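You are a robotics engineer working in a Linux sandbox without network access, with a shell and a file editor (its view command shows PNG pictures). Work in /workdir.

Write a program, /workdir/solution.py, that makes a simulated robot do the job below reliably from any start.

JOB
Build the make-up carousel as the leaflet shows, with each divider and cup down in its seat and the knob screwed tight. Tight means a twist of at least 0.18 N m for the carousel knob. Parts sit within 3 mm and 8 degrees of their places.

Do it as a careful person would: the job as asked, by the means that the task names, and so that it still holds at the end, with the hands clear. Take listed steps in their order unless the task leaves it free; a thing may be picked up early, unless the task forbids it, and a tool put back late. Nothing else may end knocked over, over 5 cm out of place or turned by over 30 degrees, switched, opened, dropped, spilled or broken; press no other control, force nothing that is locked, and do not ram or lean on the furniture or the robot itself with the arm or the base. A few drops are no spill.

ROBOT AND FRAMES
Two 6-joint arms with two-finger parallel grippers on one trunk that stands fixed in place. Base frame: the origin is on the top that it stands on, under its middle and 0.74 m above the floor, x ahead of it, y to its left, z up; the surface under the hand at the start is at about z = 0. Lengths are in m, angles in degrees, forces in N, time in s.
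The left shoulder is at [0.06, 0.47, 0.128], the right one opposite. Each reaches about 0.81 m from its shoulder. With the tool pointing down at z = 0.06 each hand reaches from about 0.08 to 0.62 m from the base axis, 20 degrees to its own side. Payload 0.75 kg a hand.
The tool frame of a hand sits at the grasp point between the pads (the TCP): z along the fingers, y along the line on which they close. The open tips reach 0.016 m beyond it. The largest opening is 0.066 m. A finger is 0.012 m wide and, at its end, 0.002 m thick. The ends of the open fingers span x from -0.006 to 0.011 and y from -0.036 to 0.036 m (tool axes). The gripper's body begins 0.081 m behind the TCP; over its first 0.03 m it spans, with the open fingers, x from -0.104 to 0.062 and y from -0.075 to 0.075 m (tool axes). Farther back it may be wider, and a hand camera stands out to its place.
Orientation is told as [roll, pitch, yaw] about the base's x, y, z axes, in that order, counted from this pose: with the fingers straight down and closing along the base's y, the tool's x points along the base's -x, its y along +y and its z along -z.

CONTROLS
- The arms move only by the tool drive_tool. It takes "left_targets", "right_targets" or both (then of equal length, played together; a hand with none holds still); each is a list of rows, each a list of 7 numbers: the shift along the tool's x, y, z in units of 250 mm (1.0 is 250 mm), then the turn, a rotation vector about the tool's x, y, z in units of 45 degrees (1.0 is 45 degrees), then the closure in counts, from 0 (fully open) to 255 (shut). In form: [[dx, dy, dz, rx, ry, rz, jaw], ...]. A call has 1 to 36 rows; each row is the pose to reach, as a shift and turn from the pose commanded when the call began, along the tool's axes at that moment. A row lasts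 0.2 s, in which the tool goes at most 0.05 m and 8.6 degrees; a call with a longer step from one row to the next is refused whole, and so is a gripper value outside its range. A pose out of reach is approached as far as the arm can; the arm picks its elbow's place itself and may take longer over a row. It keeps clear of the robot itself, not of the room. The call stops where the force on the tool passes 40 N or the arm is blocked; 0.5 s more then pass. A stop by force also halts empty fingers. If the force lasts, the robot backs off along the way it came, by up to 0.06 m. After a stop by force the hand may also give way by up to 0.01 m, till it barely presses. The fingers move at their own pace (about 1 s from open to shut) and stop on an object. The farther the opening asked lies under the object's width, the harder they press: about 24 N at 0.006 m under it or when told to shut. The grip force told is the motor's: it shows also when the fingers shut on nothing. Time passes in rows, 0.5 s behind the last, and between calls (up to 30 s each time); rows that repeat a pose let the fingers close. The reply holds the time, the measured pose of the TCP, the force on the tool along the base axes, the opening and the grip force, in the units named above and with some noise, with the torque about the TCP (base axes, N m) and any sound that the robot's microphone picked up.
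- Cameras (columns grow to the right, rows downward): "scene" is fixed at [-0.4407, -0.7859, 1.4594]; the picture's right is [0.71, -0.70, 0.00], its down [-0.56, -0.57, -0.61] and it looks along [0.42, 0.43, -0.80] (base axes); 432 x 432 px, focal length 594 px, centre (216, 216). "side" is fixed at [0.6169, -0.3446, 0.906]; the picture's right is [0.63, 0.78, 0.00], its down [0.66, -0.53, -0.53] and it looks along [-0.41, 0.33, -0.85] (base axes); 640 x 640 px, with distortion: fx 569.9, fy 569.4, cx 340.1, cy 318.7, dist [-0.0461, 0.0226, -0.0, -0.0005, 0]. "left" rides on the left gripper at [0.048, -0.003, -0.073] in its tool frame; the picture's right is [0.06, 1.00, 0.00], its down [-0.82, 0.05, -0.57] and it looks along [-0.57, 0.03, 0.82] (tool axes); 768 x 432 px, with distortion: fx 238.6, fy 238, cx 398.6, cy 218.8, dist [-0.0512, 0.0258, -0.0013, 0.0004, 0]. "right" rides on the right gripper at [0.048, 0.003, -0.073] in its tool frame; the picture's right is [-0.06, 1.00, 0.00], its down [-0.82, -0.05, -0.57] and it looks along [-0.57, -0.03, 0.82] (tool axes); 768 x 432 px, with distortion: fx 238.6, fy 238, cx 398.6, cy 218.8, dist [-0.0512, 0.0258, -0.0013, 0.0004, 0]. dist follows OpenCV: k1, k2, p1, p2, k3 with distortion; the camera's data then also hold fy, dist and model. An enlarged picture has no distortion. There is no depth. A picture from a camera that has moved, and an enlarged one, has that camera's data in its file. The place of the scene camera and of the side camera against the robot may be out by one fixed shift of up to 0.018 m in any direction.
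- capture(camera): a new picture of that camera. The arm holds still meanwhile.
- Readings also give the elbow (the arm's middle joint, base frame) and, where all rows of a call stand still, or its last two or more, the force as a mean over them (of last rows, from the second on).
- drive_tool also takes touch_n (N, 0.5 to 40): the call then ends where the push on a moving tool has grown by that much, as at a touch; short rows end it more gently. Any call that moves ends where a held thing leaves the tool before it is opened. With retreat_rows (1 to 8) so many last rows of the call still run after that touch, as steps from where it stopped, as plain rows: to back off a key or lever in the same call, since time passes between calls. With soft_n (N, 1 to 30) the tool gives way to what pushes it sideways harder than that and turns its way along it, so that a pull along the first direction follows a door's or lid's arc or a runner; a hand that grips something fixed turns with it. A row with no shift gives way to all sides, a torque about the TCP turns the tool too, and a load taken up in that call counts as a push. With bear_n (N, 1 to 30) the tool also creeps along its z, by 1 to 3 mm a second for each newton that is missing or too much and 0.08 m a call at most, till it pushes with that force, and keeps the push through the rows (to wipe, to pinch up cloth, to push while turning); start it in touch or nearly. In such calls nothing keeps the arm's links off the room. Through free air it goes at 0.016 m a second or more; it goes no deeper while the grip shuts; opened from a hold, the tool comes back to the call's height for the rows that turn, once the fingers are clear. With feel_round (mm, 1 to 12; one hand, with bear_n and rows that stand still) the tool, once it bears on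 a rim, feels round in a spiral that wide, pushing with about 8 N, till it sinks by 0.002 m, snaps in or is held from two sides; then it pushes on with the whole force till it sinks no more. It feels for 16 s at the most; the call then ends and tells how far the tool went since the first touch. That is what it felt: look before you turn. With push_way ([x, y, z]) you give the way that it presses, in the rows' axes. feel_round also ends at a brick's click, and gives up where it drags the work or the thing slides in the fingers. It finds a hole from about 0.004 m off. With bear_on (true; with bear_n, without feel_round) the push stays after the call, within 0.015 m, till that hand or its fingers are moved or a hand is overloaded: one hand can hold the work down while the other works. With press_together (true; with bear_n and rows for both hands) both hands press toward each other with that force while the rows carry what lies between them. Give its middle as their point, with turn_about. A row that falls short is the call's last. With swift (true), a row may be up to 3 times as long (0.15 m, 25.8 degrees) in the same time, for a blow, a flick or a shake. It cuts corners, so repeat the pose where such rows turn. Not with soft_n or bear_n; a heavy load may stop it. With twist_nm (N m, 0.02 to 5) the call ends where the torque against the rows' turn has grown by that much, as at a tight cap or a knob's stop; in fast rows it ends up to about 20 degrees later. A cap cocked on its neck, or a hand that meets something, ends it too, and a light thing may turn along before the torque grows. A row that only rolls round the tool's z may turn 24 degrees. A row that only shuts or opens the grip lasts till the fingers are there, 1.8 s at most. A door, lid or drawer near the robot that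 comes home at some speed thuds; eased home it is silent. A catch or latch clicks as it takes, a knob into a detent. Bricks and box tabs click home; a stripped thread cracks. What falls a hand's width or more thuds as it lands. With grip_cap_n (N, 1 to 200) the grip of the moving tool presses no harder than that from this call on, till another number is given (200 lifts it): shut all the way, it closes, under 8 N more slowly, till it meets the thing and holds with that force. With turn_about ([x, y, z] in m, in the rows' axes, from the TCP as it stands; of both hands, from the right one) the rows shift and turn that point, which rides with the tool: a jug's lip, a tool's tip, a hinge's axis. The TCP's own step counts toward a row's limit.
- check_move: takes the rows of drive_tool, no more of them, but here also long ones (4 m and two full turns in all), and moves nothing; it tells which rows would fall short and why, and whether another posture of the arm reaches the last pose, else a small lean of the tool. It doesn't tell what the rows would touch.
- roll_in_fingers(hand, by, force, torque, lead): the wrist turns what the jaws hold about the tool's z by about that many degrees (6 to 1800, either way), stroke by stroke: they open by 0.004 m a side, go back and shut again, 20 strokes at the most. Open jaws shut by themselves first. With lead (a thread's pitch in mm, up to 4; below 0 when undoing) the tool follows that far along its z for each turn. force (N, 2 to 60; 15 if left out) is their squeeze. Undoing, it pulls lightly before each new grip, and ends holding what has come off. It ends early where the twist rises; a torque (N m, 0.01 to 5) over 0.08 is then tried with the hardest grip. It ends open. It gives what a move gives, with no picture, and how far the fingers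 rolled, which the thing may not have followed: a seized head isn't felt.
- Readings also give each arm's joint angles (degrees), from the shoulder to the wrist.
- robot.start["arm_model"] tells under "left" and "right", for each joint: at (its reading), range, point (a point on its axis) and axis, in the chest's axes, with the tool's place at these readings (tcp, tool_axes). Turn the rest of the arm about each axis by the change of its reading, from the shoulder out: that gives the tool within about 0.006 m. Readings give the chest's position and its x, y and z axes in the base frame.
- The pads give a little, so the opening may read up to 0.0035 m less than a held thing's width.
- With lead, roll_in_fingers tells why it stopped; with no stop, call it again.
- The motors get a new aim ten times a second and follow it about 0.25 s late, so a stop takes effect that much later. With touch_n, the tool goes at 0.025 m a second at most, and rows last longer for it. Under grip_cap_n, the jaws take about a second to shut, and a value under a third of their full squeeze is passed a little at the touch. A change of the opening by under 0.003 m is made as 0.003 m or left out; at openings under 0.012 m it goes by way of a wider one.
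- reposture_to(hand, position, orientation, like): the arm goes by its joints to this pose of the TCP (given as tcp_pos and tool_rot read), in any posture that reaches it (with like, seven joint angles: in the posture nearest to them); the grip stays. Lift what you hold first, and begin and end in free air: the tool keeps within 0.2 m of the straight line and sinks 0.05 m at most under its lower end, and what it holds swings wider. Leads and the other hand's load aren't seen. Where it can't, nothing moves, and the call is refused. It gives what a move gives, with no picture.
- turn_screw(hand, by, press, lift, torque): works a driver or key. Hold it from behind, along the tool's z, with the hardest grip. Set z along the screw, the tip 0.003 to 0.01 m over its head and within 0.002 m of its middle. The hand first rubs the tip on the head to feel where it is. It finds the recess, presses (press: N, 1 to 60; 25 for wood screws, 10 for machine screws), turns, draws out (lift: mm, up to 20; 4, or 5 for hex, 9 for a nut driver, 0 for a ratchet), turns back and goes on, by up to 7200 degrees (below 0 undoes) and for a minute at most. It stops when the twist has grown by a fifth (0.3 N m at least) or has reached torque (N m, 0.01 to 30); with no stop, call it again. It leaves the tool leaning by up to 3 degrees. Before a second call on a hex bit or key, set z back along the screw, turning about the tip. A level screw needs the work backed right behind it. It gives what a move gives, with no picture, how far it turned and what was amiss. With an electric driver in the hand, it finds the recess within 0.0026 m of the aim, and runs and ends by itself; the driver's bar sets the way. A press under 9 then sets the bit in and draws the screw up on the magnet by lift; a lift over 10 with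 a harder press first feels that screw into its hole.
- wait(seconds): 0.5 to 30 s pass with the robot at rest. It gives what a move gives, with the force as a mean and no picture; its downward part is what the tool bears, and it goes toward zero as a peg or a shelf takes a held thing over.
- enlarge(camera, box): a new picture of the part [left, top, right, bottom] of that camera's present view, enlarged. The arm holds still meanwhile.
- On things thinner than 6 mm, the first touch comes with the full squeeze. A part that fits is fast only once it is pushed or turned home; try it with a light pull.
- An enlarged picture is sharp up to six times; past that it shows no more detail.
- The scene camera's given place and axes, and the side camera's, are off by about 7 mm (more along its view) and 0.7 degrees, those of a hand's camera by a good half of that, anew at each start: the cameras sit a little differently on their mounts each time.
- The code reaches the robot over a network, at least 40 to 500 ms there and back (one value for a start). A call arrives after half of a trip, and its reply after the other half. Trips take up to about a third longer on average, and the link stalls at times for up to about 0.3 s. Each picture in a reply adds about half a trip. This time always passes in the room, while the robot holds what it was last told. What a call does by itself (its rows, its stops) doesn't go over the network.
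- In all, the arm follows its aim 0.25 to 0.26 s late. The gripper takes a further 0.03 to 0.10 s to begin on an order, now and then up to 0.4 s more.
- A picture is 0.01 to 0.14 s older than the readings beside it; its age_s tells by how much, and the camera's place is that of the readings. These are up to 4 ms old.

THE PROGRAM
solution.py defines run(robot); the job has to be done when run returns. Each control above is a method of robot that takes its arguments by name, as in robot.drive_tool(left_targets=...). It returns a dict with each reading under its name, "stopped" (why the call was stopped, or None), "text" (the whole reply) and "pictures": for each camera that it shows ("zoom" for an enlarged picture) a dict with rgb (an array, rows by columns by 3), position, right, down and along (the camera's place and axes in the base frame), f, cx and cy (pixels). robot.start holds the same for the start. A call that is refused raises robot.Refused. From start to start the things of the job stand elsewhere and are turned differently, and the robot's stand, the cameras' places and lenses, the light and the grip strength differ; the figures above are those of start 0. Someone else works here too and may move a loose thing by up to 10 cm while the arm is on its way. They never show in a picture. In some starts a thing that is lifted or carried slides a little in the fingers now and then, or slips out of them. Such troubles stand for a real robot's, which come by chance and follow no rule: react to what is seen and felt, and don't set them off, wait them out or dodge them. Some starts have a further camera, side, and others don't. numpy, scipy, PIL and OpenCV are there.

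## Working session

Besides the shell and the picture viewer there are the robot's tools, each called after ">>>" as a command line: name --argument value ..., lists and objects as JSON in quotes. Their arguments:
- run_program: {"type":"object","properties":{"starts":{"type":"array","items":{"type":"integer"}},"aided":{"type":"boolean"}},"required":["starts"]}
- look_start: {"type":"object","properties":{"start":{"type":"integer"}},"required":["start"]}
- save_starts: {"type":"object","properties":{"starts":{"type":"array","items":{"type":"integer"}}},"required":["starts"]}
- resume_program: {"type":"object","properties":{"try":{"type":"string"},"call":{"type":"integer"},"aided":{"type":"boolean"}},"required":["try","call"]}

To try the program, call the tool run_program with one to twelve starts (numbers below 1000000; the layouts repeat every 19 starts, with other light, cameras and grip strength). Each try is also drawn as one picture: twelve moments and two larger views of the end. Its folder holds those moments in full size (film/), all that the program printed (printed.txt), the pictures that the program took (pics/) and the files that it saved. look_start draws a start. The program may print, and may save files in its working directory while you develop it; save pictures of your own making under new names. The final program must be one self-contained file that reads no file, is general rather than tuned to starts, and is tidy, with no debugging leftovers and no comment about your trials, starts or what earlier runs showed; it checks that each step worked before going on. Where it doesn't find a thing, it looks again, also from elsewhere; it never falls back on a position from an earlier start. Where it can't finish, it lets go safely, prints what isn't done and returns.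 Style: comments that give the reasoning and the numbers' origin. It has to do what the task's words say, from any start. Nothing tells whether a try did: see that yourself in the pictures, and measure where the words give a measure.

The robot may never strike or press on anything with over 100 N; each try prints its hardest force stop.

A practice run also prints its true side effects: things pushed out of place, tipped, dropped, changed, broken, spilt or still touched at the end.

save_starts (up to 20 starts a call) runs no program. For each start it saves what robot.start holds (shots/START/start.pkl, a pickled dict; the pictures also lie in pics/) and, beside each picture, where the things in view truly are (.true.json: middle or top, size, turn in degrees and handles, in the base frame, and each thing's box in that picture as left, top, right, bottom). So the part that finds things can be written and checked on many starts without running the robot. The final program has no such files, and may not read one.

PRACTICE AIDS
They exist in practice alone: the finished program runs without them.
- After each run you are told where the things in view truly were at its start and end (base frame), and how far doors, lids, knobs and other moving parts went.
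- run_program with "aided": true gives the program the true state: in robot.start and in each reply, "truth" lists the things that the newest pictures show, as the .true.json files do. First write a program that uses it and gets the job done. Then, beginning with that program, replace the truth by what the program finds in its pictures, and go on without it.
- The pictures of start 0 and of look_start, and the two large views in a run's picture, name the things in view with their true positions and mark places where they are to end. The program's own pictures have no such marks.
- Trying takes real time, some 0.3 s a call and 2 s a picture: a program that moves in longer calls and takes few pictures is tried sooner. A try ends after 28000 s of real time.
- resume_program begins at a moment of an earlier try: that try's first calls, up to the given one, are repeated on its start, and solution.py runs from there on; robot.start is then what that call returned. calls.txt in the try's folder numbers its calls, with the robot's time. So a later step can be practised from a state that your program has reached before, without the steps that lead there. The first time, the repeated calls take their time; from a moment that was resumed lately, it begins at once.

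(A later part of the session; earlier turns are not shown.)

>>> run_program --starts '[107,108,109,110,111,112,113,114,115,116,117,118]'

```text
start 107: the program ran to its end; ended at 2549 s after 1366 calls; force stops 0; side effects: none; picture: runs/048_start107/film.png
truly, at the start (base frame, m): carousel foot middle [0.335, 0.076, 0.026], turned -74.0 degrees; glide ring middle [0.199, 0.18, 0.01], turned 95.0 degrees; turntable tray middle [0.397, 0.32, 0.079], turned -88.0 degrees; carousel divider middle [0.239, 0.425, 0.035], turned 2.0 degrees; carousel divider middle [0.24, 0.375, 0.035], turned 2.0 degrees; carousel divider middle [0.242, 0.325, 0.035], turned 2.0 degrees; carousel divider middle [0.243, 0.275, 0.035], turned 2.0 degrees; carousel sleeve middle [0.317, -0.087, 0.023], turned -111.0 degrees; cup tray middle [0.408, -0.207, 0.016], turned -90.0 degrees; brush cup middle [0.2, -0.007, 0.026], turned -178.0 degrees; brush cup middle [0.23, -0.132, 0.029], turned -179.0 degrees; brush cup middle [0.252, -0.186, 0.029], turned 28.0 degrees; brush cup middle [0.1, -0.295, 0.023], turned 44.0 degrees; carousel sleeve middle [0.302, -0.125, 0.023], turned -90.0 degrees; ring dish middle [0.458, -0.077, 0.014], turned -126.0 degrees; carousel knob middle [0.459, 0.046, 0.016], turned -56.0 degrees
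truly, at the end (base frame, m): carousel foot middle [0.263, 0.083, 0.026], turned -78.0 degrees; glide ring middle [0.263, 0.082, 0.021], turned 119.0 degrees; turntable tray middle [0.264, 0.083, 0.098], turned -71.0 degrees; carousel divider middle [0.247, 0.13, 0.057], turned -71.0 degrees; carousel divider middle [0.216, 0.067, 0.057], turned 19.0 degrees; carousel divider middle [0.279, 0.037, 0.057], turned 109.0 degrees; carousel divider middle [0.31, 0.099, 0.057], turned -161.0 degrees; carousel sleeve middle [0.264, 0.083, 0.072], turned 20.0 degrees; cup tray middle [0.264, 0.083, 0.099], turned 20.0 degrees; brush cup middle [0.285, 0.129, 0.115], turned 173.0 degrees; brush cup middle [0.309, 0.062, 0.115], turned -143.0 degrees; brush cup middle [0.243, 0.038, 0.115], turned 62.0 degrees; brush cup middle [0.219, 0.104, 0.115], turned 16.0 degrees; carousel sleeve middle [0.264, 0.083, 0.126], turned -71.0 degrees; ring dish middle [0.264, 0.083, 0.151], turned 21.0 degrees; carousel knob middle [0.264, 0.083, 0.174], turned -102.0 degrees

start 108: the program ran to its end; ended at 2159 s after 1347 calls; force stops 0; side effects: none; picture: runs/048_start108/film.png
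truly, at the start (base frame, m): carousel foot middle [0.376, -0.027, 0.026], turned 0.0 degrees; glide ring middle [0.194, 0.094, 0.011], turned -13.0 degrees; turntable tray middle [0.397, 0.215, 0.079], turned -90.0 degrees; carousel divider middle [0.242, 0.325, 0.035], turned 0.0 degrees; carousel divider middle [0.242, 0.275, 0.035], turned 0.0 degrees; carousel divider middle [0.242, 0.225, 0.035], turned 0.0 degrees; carousel divider middle [0.242, 0.175, 0.035], turned 0.0 degrees; carousel sleeve middle [0.276, -0.149, 0.023], turned 54.0 degrees; cup tray middle [0.408, -0.307, 0.016], turned -90.0 degrees; brush cup middle [0.185, -0.108, 0.026], turned 177.0 degrees; brush cup middle [0.23, -0.221, 0.029], turned -90.0 degrees; brush cup middle [0.262, -0.298, 0.029], turned 86.0 degrees; brush cup middle [0.146, -0.303, 0.023], turned -45.0 degrees; carousel sleeve middle [0.294, -0.201, 0.023], turned -171.0 degrees; ring dish middle [0.438, -0.14, 0.014], turned -1.0 degrees; carousel knob middle [0.362, -0.135, 0.022], turned 147.0 degrees
truly, at the end (base frame, m): carousel foot middle [0.381, -0.032, 0.026], turned 0.0 degrees; glide ring middle [0.381, -0.032, 0.021], turned -23.0 degrees; turntable tray middle [0.381, -0.032, 0.098], turned -93.0 degrees; carousel divider middle [0.333, -0.03, 0.057], turned -3.0 degrees; carousel divider middle [0.376, -0.081, 0.057], turned 87.0 degrees; carousel divider middle [0.381, 0.018, 0.057], turned -93.0 degrees; carousel divider middle [0.431, -0.032, 0.057], turned 177.0 degrees; carousel sleeve middle [0.381, -0.032, 0.072], turned 177.0 degrees; cup tray middle [0.381, -0.032, 0.099], turned -3.0 degrees; brush cup middle [0.415, -0.069, 0.115], turned 150.0 degrees; brush cup middle [0.344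, -0.066, 0.115], turned -93.0 degrees; brush cup middle [0.418, 0.002, 0.115], turned 105.0 degrees; brush cup middle [0.348, 0.006, 0.115], turned -2.0 degrees; carousel sleeve middle [0.381, -0.032, 0.126], turned -93.0 degrees; ring dish middle [0.381, -0.032, 0.151], turned -4.0 degrees; carousel knob middle [0.381, -0.032, 0.174], turned 94.0 degrees

start 109: the program ran to its end; ended at 2381 s after 1455 calls; force stops 0; side effects: none; picture: runs/048_start109/film.png
truly, at the start (base frame, m): carousel foot middle [0.307, -0.032, 0.026], turned -89.0 degrees; glide ring middle [0.364, 0.295, 0.011], turned -37.0 degrees; turntable tray middle [0.383, 0.16, 0.079], turned 177.0 degrees; carousel divider middle [0.242, 0.325, 0.035], turned 0.0 degrees; carousel divider middle [0.242, 0.275, 0.035], turned 0.0 degrees; carousel divider middle [0.242, 0.225, 0.035], turned 0.0 degrees; carousel divider middle [0.242, 0.175, 0.035], turned 0.0 degrees; carousel sleeve middle [0.302, -0.155, 0.023], turned -90.0 degrees; cup tray middle [0.408, -0.307, 0.016], turned -90.0 degrees; brush cup middle [0.23, -0.153, 0.029], turned -90.0 degrees; brush cup middle [0.23, -0.221, 0.029], turned -90.0 degrees; brush cup middle [0.219, -0.276, 0.029], turned 103.0 degrees; brush cup middle [0.149, -0.347, 0.023], turned -114.0 degrees; carousel sleeve middle [0.27, -0.273, 0.023], turned -32.0 degrees; ring dish middle [0.452, 0.01, 0.008], turned 10.0 degrees; carousel knob middle [0.476, -0.079, 0.016], turned 134.0 degrees
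truly, at the end (base frame, m): carousel foot middle [0.306, -0.032, 0.026], turned -89.0 degrees; glide ring middle [0.306, -0.031, 0.021], turned -28.0 degrees; turntable tray middle [0.306, -0.031, 0.098], turned 178.0 degrees; carousel divider middle [0.257, -0.029, 0.057], turned -2.0 degrees; carousel divider middle [0.304, -0.081, 0.057], turned 88.0 degrees; carousel divider middle [0.355, -0.033, 0.057], turned 178.0 degrees; carousel divider middle [0.308, 0.018, 0.057], turned -92.0 degrees; carousel sleeve middle [0.306, -0.031, 0.072], turned -3.0 degrees; cup tray middle [0.306, -0.032, 0.099], turned -93.0 degrees; brush cup middle [0.269, -0.065, 0.115], turned -109.0 degrees; brush cup middle [0.34, -0.069, 0.115], turned -78.0 degrees; brush cup middle [0.343, 0.002, 0.115], turned 96.0 degrees; brush cup middle [0.273, 0.006, 0.115], turned 154.0 degrees; carousel sleeve middle [0.306, -0.032, 0.126], turned -92.0 degrees; ring dish middle [0.306, -0.032, 0.151], turned -3.0 degrees; carousel knob middle [0.306, -0.031, 0.174], turned -138.0 degrees

start 110: the program ran to its end; ended at 2595 s after 1424 calls; force stops 0; side effects: none; picture: runs/048_start110/film.png
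truly, at the start (base frame, m): carousel foot middle [0.32, 0.068, 0.026], turned -90.0 degrees; glide ring middle [0.224, 0.187, 0.011], turned 0.0 degrees; turntable tray middle [0.406, 0.28, 0.079], turned -85.0 degrees; carousel divider middle [0.237, 0.421, 0.035], turned 1.0 degrees; carousel divider middle [0.238, 0.371, 0.035], turned 1.0 degrees; carousel divider middle [0.238, 0.321, 0.035], turned 1.0 degrees; carousel divider middle [0.239, 0.271, 0.035], turned 1.0 degrees; carousel sleeve middle [0.275, -0.043, 0.023], turned 66.0 degrees; cup tray middle [0.408, -0.207, 0.016], turned -90.0 degrees; brush cup middle [0.194, -0.063, 0.029], turned 93.0 degrees; brush cup middle [0.23, -0.121, 0.029], turned -90.0 degrees; brush cup middle [0.253, -0.184, 0.029], turned -111.0 degrees; brush cup middle [0.2, -0.188, 0.029], turned -66.0 degrees; carousel sleeve middle [0.305, -0.104, 0.023], turned -154.0 degrees; ring dish middle [0.448, -0.021, 0.014], turned 71.0 degrees; carousel knob middle [0.422, 0.124, 0.016], turned -12.0 degrees
truly, at the end (base frame, m): carousel foot middle [0.321, 0.068, 0.026], turned -90.0 degrees; glide ring middle [0.321, 0.068, 0.021], turned -77.0 degrees; turntable tray middle [0.321, 0.068, 0.098], turned -89.0 degrees; carousel divider middle [0.32, 0.117, 0.057], turned -89.0 degrees; carousel divider middle [0.271, 0.068, 0.057], turned 0.0 degrees; carousel divider middle [0.321, 0.018, 0.057], turned 91.0 degrees; carousel divider middle [0.37, 0.069, 0.057], turned -180.0 degrees; carousel sleeve middle [0.32, 0.068, 0.126], turned 90.0 degrees; cup tray middle [0.32, 0.068, 0.099], turned -89.0 degrees; brush cup middle [0.357, 0.033, 0.115], turned 118.0 degrees; brush cup middle [0.285, 0.102, 0.115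], turned -73.0 degrees; brush cup middle [0.355, 0.104, 0.115], turned -124.0 degrees; brush cup middle [0.285, 0.032, 0.115], turned -68.0 degrees; carousel sleeve middle [0.321, 0.068, 0.072], turned -90.0 degrees; ring dish middle [0.32, 0.068, 0.151], turned 90.0 degrees; carousel knob middle [0.321, 0.068, 0.174], turned 27.0 degrees

start 111: the program ran to its end; ended at 2387 s after 1375 calls; force stops 0; side effects: none; picture: runs/048_start111/film.png
truly, at the start (base frame, m): carousel foot middle [0.294, -0.012, 0.026], turned -88.0 degrees; glide ring middle [0.198, 0.108, 0.011], turned -85.0 degrees; turntable tray middle [0.393, 0.213, 0.079], turned -90.0 degrees; carousel divider middle [0.239, 0.324, 0.035], turned 0.0 degrees; carousel divider middle [0.238, 0.274, 0.035], turned 0.0 degrees; carousel divider middle [0.238, 0.224, 0.035], turned 0.0 degrees; carousel divider middle [0.238, 0.174, 0.035], turned 0.0 degrees; carousel sleeve middle [0.334, -0.141, 0.023], turned -118.0 degrees; cup tray middle [0.408, -0.307, 0.016], turned -90.0 degrees; brush cup middle [0.181, -0.149, 0.027], turned -79.0 degrees; brush cup middle [0.281, -0.202, 0.029], turned 13.0 degrees; brush cup middle [0.23, -0.289, 0.029], turned -90.0 degrees; brush cup middle [0.181, -0.37, 0.027], turned 97.0 degrees; carousel sleeve middle [0.283, -0.309, 0.023], turned -65.0 degrees; ring dish middle [0.459, -0.182, 0.014], turned -37.0 degrees; carousel knob middle [0.423, -0.06, 0.016], turned -142.0 degrees
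truly, at the end (base frame, m): carousel foot middle [0.293, -0.012, 0.026], turned -88.0 degrees; glide ring middle [0.294, -0.012, 0.021], turned -122.0 degrees; turntable tray middle [0.293, -0.012, 0.098], turned -89.0 degrees; carousel divider middle [0.243, -0.014, 0.057], turned 2.0 degrees; carousel divider middle [0.294, -0.063, 0.057], turned 91.0 degrees; carousel divider middle [0.343, -0.012, 0.057], turned -179.0 degrees; carousel divider middle [0.292, 0.037, 0.057], turned -89.0 degrees; carousel sleeve middle [0.293, -0.013, 0.072], turned 0.0 degrees; cup tray middle [0.293, -0.013, 0.099], turned -90.0 degrees; brush cup middle [0.328, -0.048, 0.115], turned -169.0 degrees; brush cup middle [0.258, -0.048, 0.115], turned 15.0 degrees; brush cup middle [0.329, 0.023, 0.115], turned -75.0 degrees; brush cup middle [0.258, 0.023, 0.115], turned -88.0 degrees; carousel sleeve middle [0.293, -0.013, 0.126], turned 1.0 degrees; ring dish middle [0.293, -0.013, 0.151], turned 90.0 degrees; carousel knob middle [0.293, -0.012, 0.174], turned 128.0 degrees

start 112: the program ran to its end; ended at 2449 s after 1458 calls; force stops 0; side effects: none; picture: runs/048_start112/film.png
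truly, at the start (base frame, m): carousel foot middle [0.277, 0.035, 0.026], turned -92.0 degrees; glide ring middle [0.226, 0.186, 0.011], turned -95.0 degrees; turntable tray middle [0.359, 0.238, 0.079], turned 174.0 degrees; carousel divider middle [0.192, 0.375, 0.035], turned 0.0 degrees; carousel divider middle [0.192, 0.325, 0.035], turned 0.0 degrees; carousel divider middle [0.192, 0.275, 0.035], turned 0.0 degrees; carousel divider middle [0.192, 0.225, 0.035], turned 0.0 degrees; carousel sleeve middle [0.243, -0.328, 0.023], turned -30.0 degrees; cup tray middle [0.358, -0.257, 0.016], turned -90.0 degrees; brush cup middle [0.166, -0.08, 0.029], turned 160.0 degrees; brush cup middle [0.18, -0.171, 0.029], turned -90.0 degrees; brush cup middle [0.198, -0.256, 0.029], turned -74.0 degrees; brush cup middle [0.154, -0.338, 0.029], turned 106.0 degrees; carousel sleeve middle [0.3, -0.153, 0.023], turned -18.0 degrees; ring dish middle [0.392, 0.08, 0.008], turned 93.0 degrees; carousel knob middle [0.36, -0.124, 0.022], turned 89.0 degrees
truly, at the end (base frame, m): carousel foot middle [0.278, 0.037, 0.026], turned -92.0 degrees; glide ring middle [0.279, 0.036, 0.021], turned -110.0 degrees; turntable tray middle [0.279, 0.037, 0.098], turned -164.0 degrees; carousel divider middle [0.265, 0.085, 0.057], turned 106.0 degrees; carousel divider middle [0.326, 0.051, 0.057], turned 17.0 degrees; carousel divider middle [0.231, 0.02, 0.057], turned 16.0 degrees; carousel divider middle [0.292, -0.009, 0.057], turned 106.0 degrees; carousel sleeve middle [0.278, 0.037, 0.072], turned 106.0 degrees; cup tray middle [0.279, 0.037, 0.099], turned -74.0 degrees; brush cup middle [0.255, -0.007, 0.115], turned 172.0 degrees; brush cup middle [0.322, 0.013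, 0.115], turned -58.0 degrees; brush cup middle [0.303, 0.081, 0.115], turned -59.0 degrees; brush cup middle [0.235, 0.061, 0.115], turned 1.0 degrees; carousel sleeve middle [0.279, 0.037, 0.126], turned 16.0 degrees; ring dish middle [0.279, 0.037, 0.151], turned -72.0 degrees; carousel knob middle [0.279, 0.037, 0.174], turned 11.0 degrees

start 113: the program ran to its end; ended at 2364 s after 1363 calls; force stops 0; side effects: none; picture: runs/048_start113/film.png
truly, at the start (base frame, m): carousel foot middle [0.274, 0.032, 0.026], turned -90.0 degrees; glide ring middle [0.161, 0.165, 0.011], turned -147.0 degrees; turntable tray middle [0.345, 0.234, 0.079], turned 82.0 degrees; carousel divider middle [0.185, 0.375, 0.035], turned 3.0 degrees; carousel divider middle [0.187, 0.325, 0.035], turned 3.0 degrees; carousel divider middle [0.19, 0.275, 0.035], turned 3.0 degrees; carousel divider middle [0.193, 0.226, 0.035], turned 3.0 degrees; carousel sleeve middle [0.239, -0.081, 0.023], turned -81.0 degrees; cup tray middle [0.358, -0.257, 0.016], turned -90.0 degrees; brush cup middle [0.163, -0.08, 0.029], turned 25.0 degrees; brush cup middle [0.18, -0.171, 0.029], turned -90.0 degrees; brush cup middle [0.192, -0.245, 0.029], turned 171.0 degrees; brush cup middle [0.128, -0.328, 0.026], turned -63.0 degrees; carousel sleeve middle [0.24, -0.254, 0.023], turned 80.0 degrees; ring dish middle [0.352, -0.093, 0.014], turned 169.0 degrees; carousel knob middle [0.414, 0.068, 0.016], turned -119.0 degrees
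truly, at the end (base frame, m): carousel foot middle [0.274, 0.033, 0.026], turned -90.0 degrees; glide ring middle [0.275, 0.033, 0.021], turned -90.0 degrees; turntable tray middle [0.275, 0.033, 0.098], turned 107.0 degrees; carousel divider middle [0.261, 0.081, 0.057], turned 107.0 degrees; carousel divider middle [0.323, 0.048, 0.057], turned 16.0 degrees; carousel divider middle [0.227, 0.019, 0.057], turned 17.0 degrees; carousel divider middle [0.289, -0.013, 0.057], turned 107.0 degrees; carousel sleeve middle [0.275, 0.034, 0.072], turned 17.0 degrees; cup tray middle [0.275, 0.033, 0.099], turned -73.0 degrees; brush cup middle [0.251, -0.01, 0.115], turned 42.0 degrees; brush cup middle [0.319, 0.01, 0.115], turned -59.0 degrees; brush cup middle [0.299, 0.077, 0.115], turned -177.0 degrees; brush cup middle [0.23, 0.057, 0.115], turned -138.0 degrees; carousel sleeve middle [0.275, 0.033, 0.126], turned -164.0 degrees; ring dish middle [0.275, 0.033, 0.151], turned -162.0 degrees; carousel knob middle [0.275, 0.033, 0.174], turned -131.0 degrees

start 114: the program ran to its end; ended at 2733 s after 1411 calls; force stops 0; side effects: none; picture: runs/048_start114/film.png
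truly, at the start (base frame, m): carousel foot middle [0.33, 0.024, 0.026], turned -95.0 degrees; glide ring middle [0.259, 0.141, 0.011], turned -18.0 degrees; turntable tray middle [0.391, 0.271, 0.079], turned -87.0 degrees; carousel divider middle [0.231, 0.374, 0.035], turned 3.0 degrees; carousel divider middle [0.233, 0.324, 0.035], turned 3.0 degrees; carousel divider middle [0.235, 0.274, 0.035], turned 3.0 degrees; carousel divider middle [0.237, 0.224, 0.035], turned 3.0 degrees; carousel sleeve middle [0.275, -0.087, 0.023], turned -70.0 degrees; cup tray middle [0.408, -0.257, 0.016], turned -90.0 degrees; brush cup middle [0.181, -0.156, 0.027], turned 139.0 degrees; brush cup middle [0.258, -0.153, 0.029], turned -70.0 degrees; brush cup middle [0.221, -0.249, 0.029], turned 170.0 degrees; brush cup middle [0.225, -0.376, 0.023], turned 96.0 degrees; carousel sleeve middle [0.422, -0.15, 0.023], turned 131.0 degrees; ring dish middle [0.471, -0.063, 0.013], turned -179.0 degrees; carousel knob middle [0.482, 0.049, 0.016], turned 162.0 degrees
truly, at the end (base frame, m): carousel foot middle [0.33, 0.024, 0.026], turned -95.0 degrees; glide ring middle [0.33, 0.024, 0.021], turned -68.0 degrees; turntable tray middle [0.33, 0.025, 0.098], turned -94.0 degrees; carousel divider middle [0.28, 0.029, 0.057], turned -5.0 degrees; carousel divider middle [0.379, 0.021, 0.057], turned 175.0 degrees; carousel divider middle [0.326, -0.022, 0.057], turned 86.0 degrees; carousel divider middle [0.334, 0.073, 0.057], turned -95.0 degrees; carousel sleeve middle [0.33, 0.025, 0.126], turned -95.0 degrees; cup tray middle [0.33, 0.025, 0.099], turned -3.0 degrees; brush cup middle [0.367, 0.058, 0.115], turned 12.0 degrees; brush cup middle [0.294, -0.009,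 0.115], turned -56.0 degrees; brush cup middle [0.364, -0.012, 0.115], turned -162.0 degrees; brush cup middle [0.297, 0.061, 0.115], turned 107.0 degrees; carousel sleeve middle [0.33, 0.025, 0.072], turned -95.0 degrees; ring dish middle [0.33, 0.025, 0.151], turned 175.0 degrees; carousel knob middle [0.33, 0.025, 0.174], turned -70.0 degrees

start 115: the program ran to its end; ended at 2407 s after 1412 calls; force stops 0; side effects: none; picture: runs/048_start115/film.png
truly, at the start (base frame, m): carousel foot middle [0.255, 0.072, 0.026], turned -95.0 degrees; glide ring middle [0.262, 0.192, 0.011], turned -170.0 degrees; turntable tray middle [0.395, 0.351, 0.079], turned -81.0 degrees; carousel divider middle [0.228, 0.421, 0.035], turned 3.0 degrees; carousel divider middle [0.23, 0.371, 0.035], turned 3.0 degrees; carousel divider middle [0.232, 0.321, 0.035], turned 3.0 degrees; carousel divider middle [0.235, 0.271, 0.035], turned 3.0 degrees; carousel sleeve middle [0.321, -0.039, 0.023], turned -14.0 degrees; cup tray middle [0.408, -0.207, 0.016], turned -90.0 degrees; brush cup middle [0.252, -0.053, 0.029], turned 28.0 degrees; brush cup middle [0.23, -0.121, 0.029], turned -90.0 degrees; brush cup middle [0.276, -0.184, 0.029], turned 177.0 degrees; brush cup middle [0.2, -0.289, 0.029], turned -4.0 degrees; carousel sleeve middle [0.224, -0.178, 0.023], turned -111.0 degrees; ring dish middle [0.388, -0.002, 0.012], turned 102.0 degrees; carousel knob middle [0.427, -0.094, 0.022], turned 33.0 degrees
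truly, at the end (base frame, m): carousel foot middle [0.255, 0.073, 0.026], turned -95.0 degrees; glide ring middle [0.256, 0.072, 0.021], turned 141.0 degrees; turntable tray middle [0.256, 0.073, 0.098], turned -70.0 degrees; carousel divider middle [0.239, 0.119, 0.057], turned 110.0 degrees; carousel divider middle [0.303, 0.088, 0.057], turned -160.0 degrees; carousel divider middle [0.209, 0.056, 0.057], turned 20.0 degrees; carousel divider middle [0.272, 0.028, 0.057], turned 109.0 degrees; carousel sleeve middle [0.256, 0.073, 0.126], turned 19.0 degrees; cup tray middle [0.255, 0.073, 0.099], turned -71.0 degrees; brush cup middle [0.234, 0.028, 0.115], turned 58.0 degrees; brush cup middle [0.211, 0.094, 0.115], turned -55.0 degrees; brush cup middle [0.301, 0.051, 0.115], turned -122.0 degrees; brush cup middle [0.277, 0.117, 0.115], turned 30.0 degrees; carousel sleeve middle [0.255, 0.073, 0.072], turned 20.0 degrees; ring dish middle [0.256, 0.073, 0.151], turned 21.0 degrees; carousel knob middle [0.256, 0.073, 0.174], turned 9.0 degrees

start 116: the program ran to its end; ended at 2178 s after 1370 calls; force stops 0; side effects: none; picture: runs/048_start116/film.png
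truly, at the start (base frame, m): carousel foot middle [0.252, 0.037, 0.026], turned -83.0 degrees; glide ring middle [0.192, 0.165, 0.011], turned -90.0 degrees; turntable tray middle [0.347, 0.265, 0.079], turned -90.0 degrees; carousel divider middle [0.192, 0.375, 0.035], turned 0.0 degrees; carousel divider middle [0.192, 0.325, 0.035], turned 0.0 degrees; carousel divider middle [0.192, 0.275, 0.035], turned 0.0 degrees; carousel divider middle [0.192, 0.225, 0.035], turned 0.0 degrees; carousel sleeve middle [0.194, -0.071, 0.023], turned 76.0 degrees; cup tray middle [0.358, -0.257, 0.016], turned -90.0 degrees; brush cup middle [0.206, -0.117, 0.029], turned -172.0 degrees; brush cup middle [0.218, -0.177, 0.029], turned 13.0 degrees; brush cup middle [0.18, -0.239, 0.029], turned -90.0 degrees; brush cup middle [0.085, -0.304, 0.023], turned -105.0 degrees; carousel sleeve middle [0.236, -0.264, 0.023], turned -77.0 degrees; ring dish middle [0.408, -0.023, 0.008], turned -5.0 degrees; carousel knob middle [0.406, -0.148, 0.022], turned -32.0 degrees
truly, at the end (base frame, m): carousel foot middle [0.252, 0.038, 0.026], turned -84.0 degrees; glide ring middle [0.253, 0.038, 0.021], turned -65.0 degrees; turntable tray middle [0.253, 0.039, 0.098], turned -89.0 degrees; carousel divider middle [0.252, 0.086, 0.057], turned 90.0 degrees; carousel divider middle [0.301, 0.039, 0.057], turned 1.0 degrees; carousel divider middle [0.204, 0.038, 0.057], turned 1.0 degrees; carousel divider middle [0.253, -0.009, 0.057], turned 90.0 degrees; carousel sleeve middle [0.253, 0.039, 0.126], turned 89.0 degrees; cup tray middle [0.253, 0.039, 0.099], turned -92.0 degrees; brush cup middle [0.286, 0.002, 0.115], turned -159.0 degrees; brush cup middle [0.289, 0.073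, 0.115], turned 13.0 degrees; brush cup middle [0.216, 0.004, 0.115], turned -94.0 degrees; brush cup middle [0.219, 0.075, 0.115], turned 101.0 degrees; carousel sleeve middle [0.252, 0.039, 0.072], turned 90.0 degrees; ring dish middle [0.253, 0.039, 0.151], turned 89.0 degrees; carousel knob middle [0.253, 0.039, 0.174], turned -110.0 degrees

start 117: the program ran to its end; ended at 2650 s after 1516 calls; force stops 0; side effects: none; picture: runs/048_start117/film.png
truly, at the start (base frame, m): carousel foot middle [0.257, 0.038, 0.026], turned -93.0 degrees; glide ring middle [0.218, 0.16, 0.011], turned -63.0 degrees; turntable tray middle [0.358, 0.288, 0.079], turned 3.0 degrees; carousel divider middle [0.192, 0.375, 0.035], turned 0.0 degrees; carousel divider middle [0.192, 0.325, 0.035], turned 0.0 degrees; carousel divider middle [0.192, 0.275, 0.035], turned 0.0 degrees; carousel divider middle [0.192, 0.225, 0.035], turned 0.0 degrees; carousel sleeve middle [0.229, -0.314, 0.023], turned 120.0 degrees; cup tray middle [0.349, -0.249, 0.016], turned -88.0 degrees; brush cup middle [0.136, -0.1, 0.029], turned 0.0 degrees; brush cup middle [0.185, -0.169, 0.029], turned 40.0 degrees; brush cup middle [0.245, -0.243, 0.029], turned -1.0 degrees; brush cup middle [0.151, -0.356, 0.026], turned -60.0 degrees; carousel sleeve middle [0.24, -0.171, 0.023], turned -88.0 degrees; ring dish middle [0.347, -0.099, 0.014], turned 30.0 degrees; carousel knob middle [0.374, 0.037, 0.016], turned -128.0 degrees
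truly, at the end (base frame, m): carousel foot middle [0.258, 0.041, 0.026], turned -93.0 degrees; glide ring middle [0.259, 0.04, 0.021], turned -49.0 degrees; turntable tray middle [0.258, 0.041, 0.098], turned 19.0 degrees; carousel divider middle [0.304, 0.057, 0.057], turned 19.0 degrees; carousel divider middle [0.242, 0.087, 0.057], turned 109.0 degrees; carousel divider middle [0.212, 0.025, 0.057], turned 19.0 degrees; carousel divider middle [0.274, -0.004, 0.057], turned 108.0 degrees; carousel sleeve middle [0.258, 0.041, 0.126], turned -162.0 degrees; cup tray middle [0.259, 0.041, 0.099], turned -71.0 degrees; brush cup middle [0.281, 0.086, 0.115], turned 2.0 degrees; brush cup middle [0.303, 0.019, 0.115], turned 87.0 degrees; brush cup middle [0.237, -0.004, 0.115], turned 47.0 degrees; brush cup middle [0.214, 0.063, 0.115], turned -173.0 degrees; carousel sleeve middle [0.259, 0.041, 0.072], turned 18.0 degrees; ring dish middle [0.258, 0.041, 0.151], turned 110.0 degrees; carousel knob middle [0.258, 0.041, 0.174], turned -64.0 degrees

start 118: the program ran to its end; ended at 2316 s after 1476 calls; force stops 0; side effects: none; picture: runs/048_start118/film.png
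truly, at the start (base frame, m): carousel foot middle [0.343, 0.031, 0.026], turned 177.0 degrees; glide ring middle [0.217, 0.123, 0.01], turned -87.0 degrees; turntable tray middle [0.358, 0.246, 0.079], turned 178.0 degrees; carousel divider middle [0.19, 0.371, 0.035], turned 0.0 degrees; carousel divider middle [0.191, 0.321, 0.035], turned 0.0 degrees; carousel divider middle [0.191, 0.271, 0.035], turned 0.0 degrees; carousel divider middle [0.191, 0.221, 0.035], turned 0.0 degrees; carousel sleeve middle [0.253, -0.103, 0.023], turned -89.0 degrees; cup tray middle [0.361, -0.253, 0.016], turned -89.0 degrees; brush cup middle [0.181, -0.102, 0.029], turned -89.0 degrees; brush cup middle [0.182, -0.17, 0.029], turned -89.0 degrees; brush cup middle [0.216, -0.25, 0.029], turned 152.0 degrees; brush cup middle [0.199, -0.321, 0.029], turned 78.0 degrees; carousel sleeve middle [0.23, -0.198, 0.023], turned -121.0 degrees; ring dish middle [0.406, -0.097, 0.014], turned 12.0 degrees; carousel knob middle [0.328, -0.112, 0.022], turned 91.0 degrees
truly, at the end (base frame, m): carousel foot middle [0.343, 0.03, 0.026], turned 177.0 degrees; glide ring middle [0.344, 0.03, 0.021], turned -103.0 degrees; turntable tray middle [0.343, 0.03, 0.098], turned -179.0 degrees; carousel divider middle [0.343, 0.08, 0.057], turned -90.0 degrees; carousel divider middle [0.392, 0.031, 0.057], turned -180.0 degrees; carousel divider middle [0.293, 0.03, 0.057], turned 1.0 degrees; carousel divider middle [0.344, -0.019, 0.057], turned 90.0 degrees; carousel sleeve middle [0.343, 0.031, 0.072], turned 0.0 degrees; cup tray middle [0.343, 0.031, 0.099], turned -91.0 degrees; brush cup middle [0.309, 0.067, 0.115], turned -77.0 degrees; brush cup middle [0.307, -0.004, 0.115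], turned -92.0 degrees; brush cup middle [0.378, -0.006, 0.115], turned -165.0 degrees; brush cup middle [0.38, 0.065, 0.115], turned 166.0 degrees; carousel sleeve middle [0.343, 0.031, 0.126], turned -90.0 degrees; ring dish middle [0.343, 0.031, 0.151], turned -1.0 degrees; carousel knob middle [0.343, 0.03, 0.174], turned 28.0 degrees
```

```bash
cd /workdir && ls runs/048_start112 runs/048_start112/film; for s in $(seq 107 118); do echo "== $s: $(wc -c < runs/048_start$s/printed.txt)"; cat runs/048_start$s/printed.txt | head -5; done; cat dev/div.py; cat dev/lean.py; head -5 runs/048_start112/calls.txt | cut -c1-300
```

```text
runs/048_start112:
calls.txt
film
film.png
pics
printed.txt
solution.py

runs/048_start112/film:
00_0s.png
01_54s.png
02_123s.png
03_219s.png
04_387s.png
05_608s.png
06_837s.png
07_1096s.png
08_1352s.png
09_1676s.png
10_2061s.png
11_2449s.png
== 107: 0
== 108: 0
== 109: 0
== 110: 0
== 111: 0
== 112: 0
== 113: 0
== 114: 0
== 115: 0
== 116: 0
== 117: 0
== 118: 0
# the dividers against the turntable from the fastening on: radial and sideways offset, tilt
import sys,re,glob,numpy as np
for d in sorted(glob.glob('/workdir/runs/%s_start*'%sys.argv[1])):
    log=open(d+'/dev.log').read(); m=re.search(r'== fasten call (\d+)',log)
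    if not m: continue
    c0=int(m[1]); tt=None; seq={}; rows=[]
    for l in open(d+'/truth.txt'):
        p=np.array(eval(re.search(r'\[.*\]',l)[0])); t=float(re.search(r'tilt (\S+)',l)[1]); c=int(l.split()[0]); yaw=float(l.split()[-1]) if l.split()[-1]!='None' else 0
        if 'turntable tray' in l: tt=p,yaw
        if 'divider' in l and c>=c0-60:
            v=(p-tt[0])[:2]; a=(np.degrees(np.arctan2(v[1],v[0]))-tt[1])%360; k=int(round(a/90))%4
            seq.setdefault(k,[]).append((c-c0,np.linalg.norm(v),t))
    strokes=[int(x)-c0 for x in re.findall(r'== stroke (\d+)',log)]
    print(d[-11:],'strokes',strokes[0],strokes[-1])
    for k,s in seq.items():
        if len(sys.argv)>2:
            if np.ptp([x[1] for x in s])>1.6: print('   ',' '.join(f'{c}:{r:.0f}/{t:.0f}' for c,r,t in s[::max(1,len(s)//14)]+s[-3:]))
        else: print('   ',f'{s[-1][1]:.1f}/{s[-1][2]:.0f}',end='')
    print()
# when seated dividers begin or cease to lean
import sys,re,glob,numpy as np
for d in sorted(glob.glob('/workdir/runs/%s_start*'%sys.argv[1])):
    ev=[(int(re.search(r'call (\d+)',l)[1]),' '.join(l.split()[1:3])) for l in open(d+'/dev.log') if l.startswith('==') and 'call' in l]
    cur=[]; out=[]
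    for l in open(d+'/truth.txt'):
        if 'divider' not in l: continue
        p=np.array(eval(re.search(r'\[.*\]',l)[0])); t=float(re.search(r'tilt (\S+)',l)[1]); c=int(l.split()[0])
        if not 55<=p[2]<=58: continue
        near=[k for k,(q,_) in enumerate(cur) if np.linalg.norm(p-q)<12]
        old=cur[near[0]][1] if near else None
        if near: cur[near[0]]=(p,t)
        else: cur.append((p,t))
        if old is not None and (t>=4)!=(old>=4):
            e=[x for x in ev if x[0]<=c][-1]; out.append(f'{c}:{old:.0f}>{t:.0f} ({e[1]}+{c-e[0]})')
        elif old is None and t>=4 and not out: out.append(f'{c}:new {t:.0f}')
    print(d[-11:],'; '.join(out))
1 6.5 s drive_tool
2 12.7 s drive_tool
3 12.8 s enlarge
4 18.8 s drive_tool
5 18.9 s enlarge
```

View /workdir/runs/048_start112/film.png

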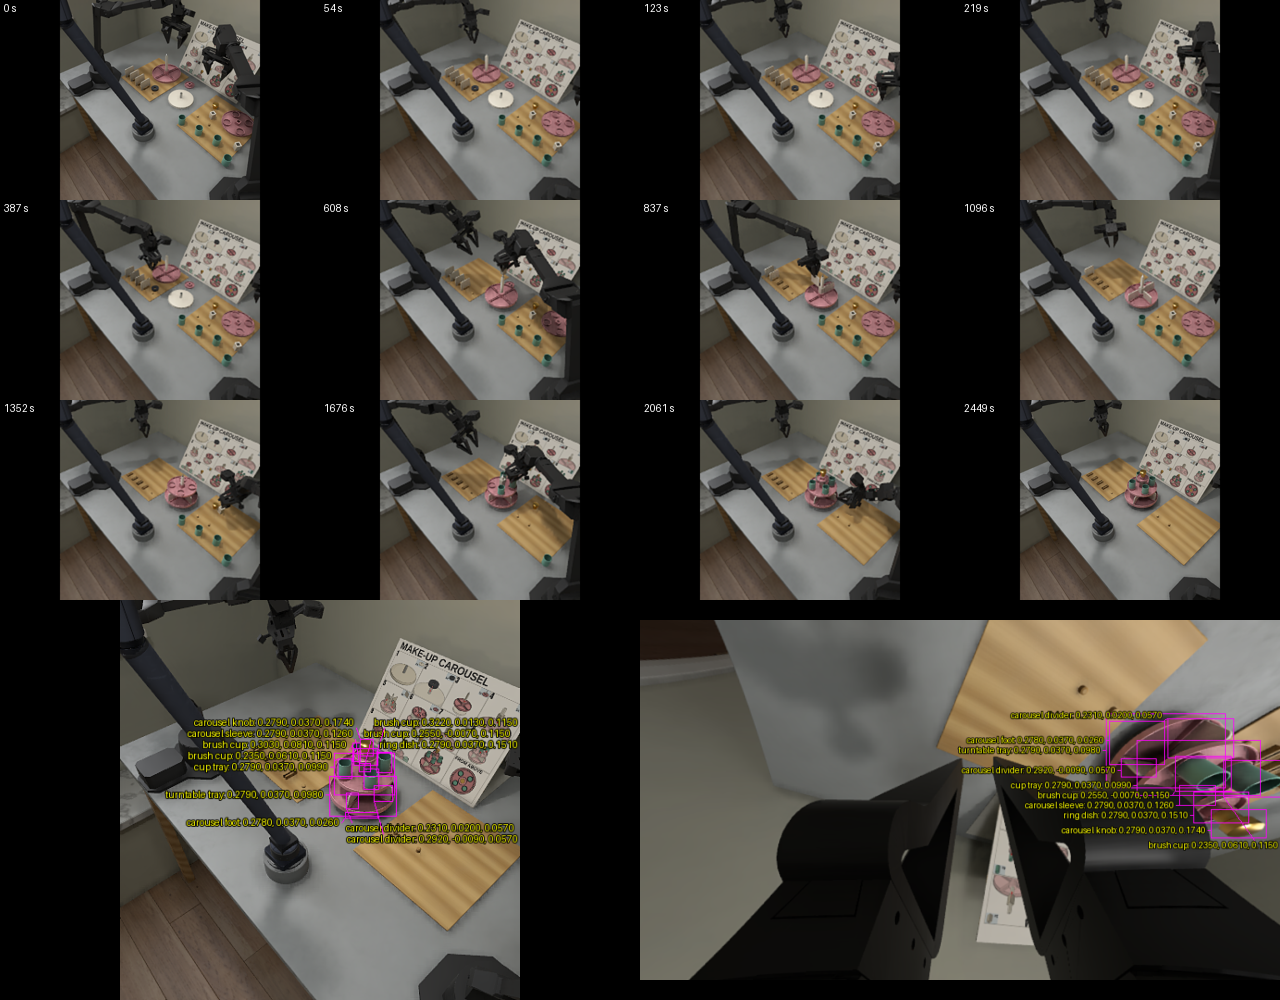

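```bash
cd /workdir && cat > /tmp/d.py <<'E'
import numpy as np
D={107:((264,83,-71),[(247,130),(216,67),(279,37),(310,99)]),
108:((381,-32,-93),[(333,-30),(376,-81),(381,18),(431,-32)]),
109:((306,-31,178),[(257,-29),(304,-81),(355,-33),(308,18)]),
110:((321,68,-89),[(320,117),(271,68),(321,18),(370,69)]),
111:((293,-12,-89),[(243,-14),(294,-63),(343,-12),(292,37)]),
112:((279,37,-164),[(265,85),(326,51),(231,20),(292,-9)]),
113:((275,33,107),[(261,81),(323,48),(227,19),(289,-13)]),
114:((330,25,-94),[(280,29),(379,21),(326,-22),(334,73)]),
115:((256,73,-70),[(239,119),(303,88),(209,56),(272,28)]),
116:((253,39,-89),[(252,86),(301,39),(204,38),(253,-9)]),
117:((258,41,19),[(304,57),(242,87),(212,25),(274,-4)]),
118:((343,30,-179),[(343,80),(392,31),(293,30),(344,-19)])}
R=[]
for s,((x,y,a),ds) in D.items():
    o=[]
    for p in ds:
        v=np.array(p)-[x,y]; an=np.degrees(np.arctan2(v[1],v[0]))-a; an=(an+45)%90-45
        r=np.hypot(*v); dr=r*np.cos(np.radians(an))-49.5; dt=r*np.sin(np.radians(an)); R.append(dr)
        o.append(f'{dr:+.1f}/{dt:+.1f}={np.hypot(dr,dt):.1f}')
    print(s,'  '.join(o))
print(np.mean(R),np.std(R))
E
python3 /tmp/d.py
```

```text
107 +0.5/+0.8=0.9  +1.1/-0.5=1.2  -1.1/-0.8=1.4  -0.8/+0.2=0.8
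108 -1.5/+0.5=1.5  -0.3/-2.4=2.4  +0.4/+2.6=2.7  +0.4/+2.6=2.7
109 -0.5/-0.3=0.5  +0.5/-0.3=0.6  -0.5/-0.3=0.5  -0.5/-0.3=0.5
110 -0.5/+0.1=0.5  +0.5/-0.9=1.0  +0.5/-0.9=1.0  -0.5/+0.1=0.5
111 +0.5/+1.1=1.2  +1.5/+0.1=1.5  +0.5/-0.9=1.0  -0.5/+0.1=0.5
112 +0.5/+0.2=0.5  -0.5/+0.5=0.7  +1.3/+3.1=3.4  -1.7/-0.2=1.7
113 +0.5/-0.6=0.8  +0.8/+0.3=0.8  +0.5/-0.6=0.8  -1.4/-0.1=1.4
114 +0.7/-0.5=0.8  -0.3/-0.6=0.7  -2.3/-0.7=2.4  -1.3/-0.6=1.5
115 -0.5/+0.2=0.5  -0.2/-2.0=2.0  +0.5/-0.1=0.5  -1.7/-0.4=1.8
116 -2.5/+0.2=2.5  -1.5/-0.8=1.7  -0.5/+0.1=0.5  -1.5/-0.8=1.7
117 -0.8/+0.2=0.8  -0.8/+0.2=0.8  -0.8/+0.2=0.8  -1.7/+0.5=1.8
118 +0.5/-0.9=1.0  -0.5/+0.1=0.5  +0.5/-0.9=1.0  -0.5/+0.1=0.5
-0.3214342710337433 0.9389192869038413
```

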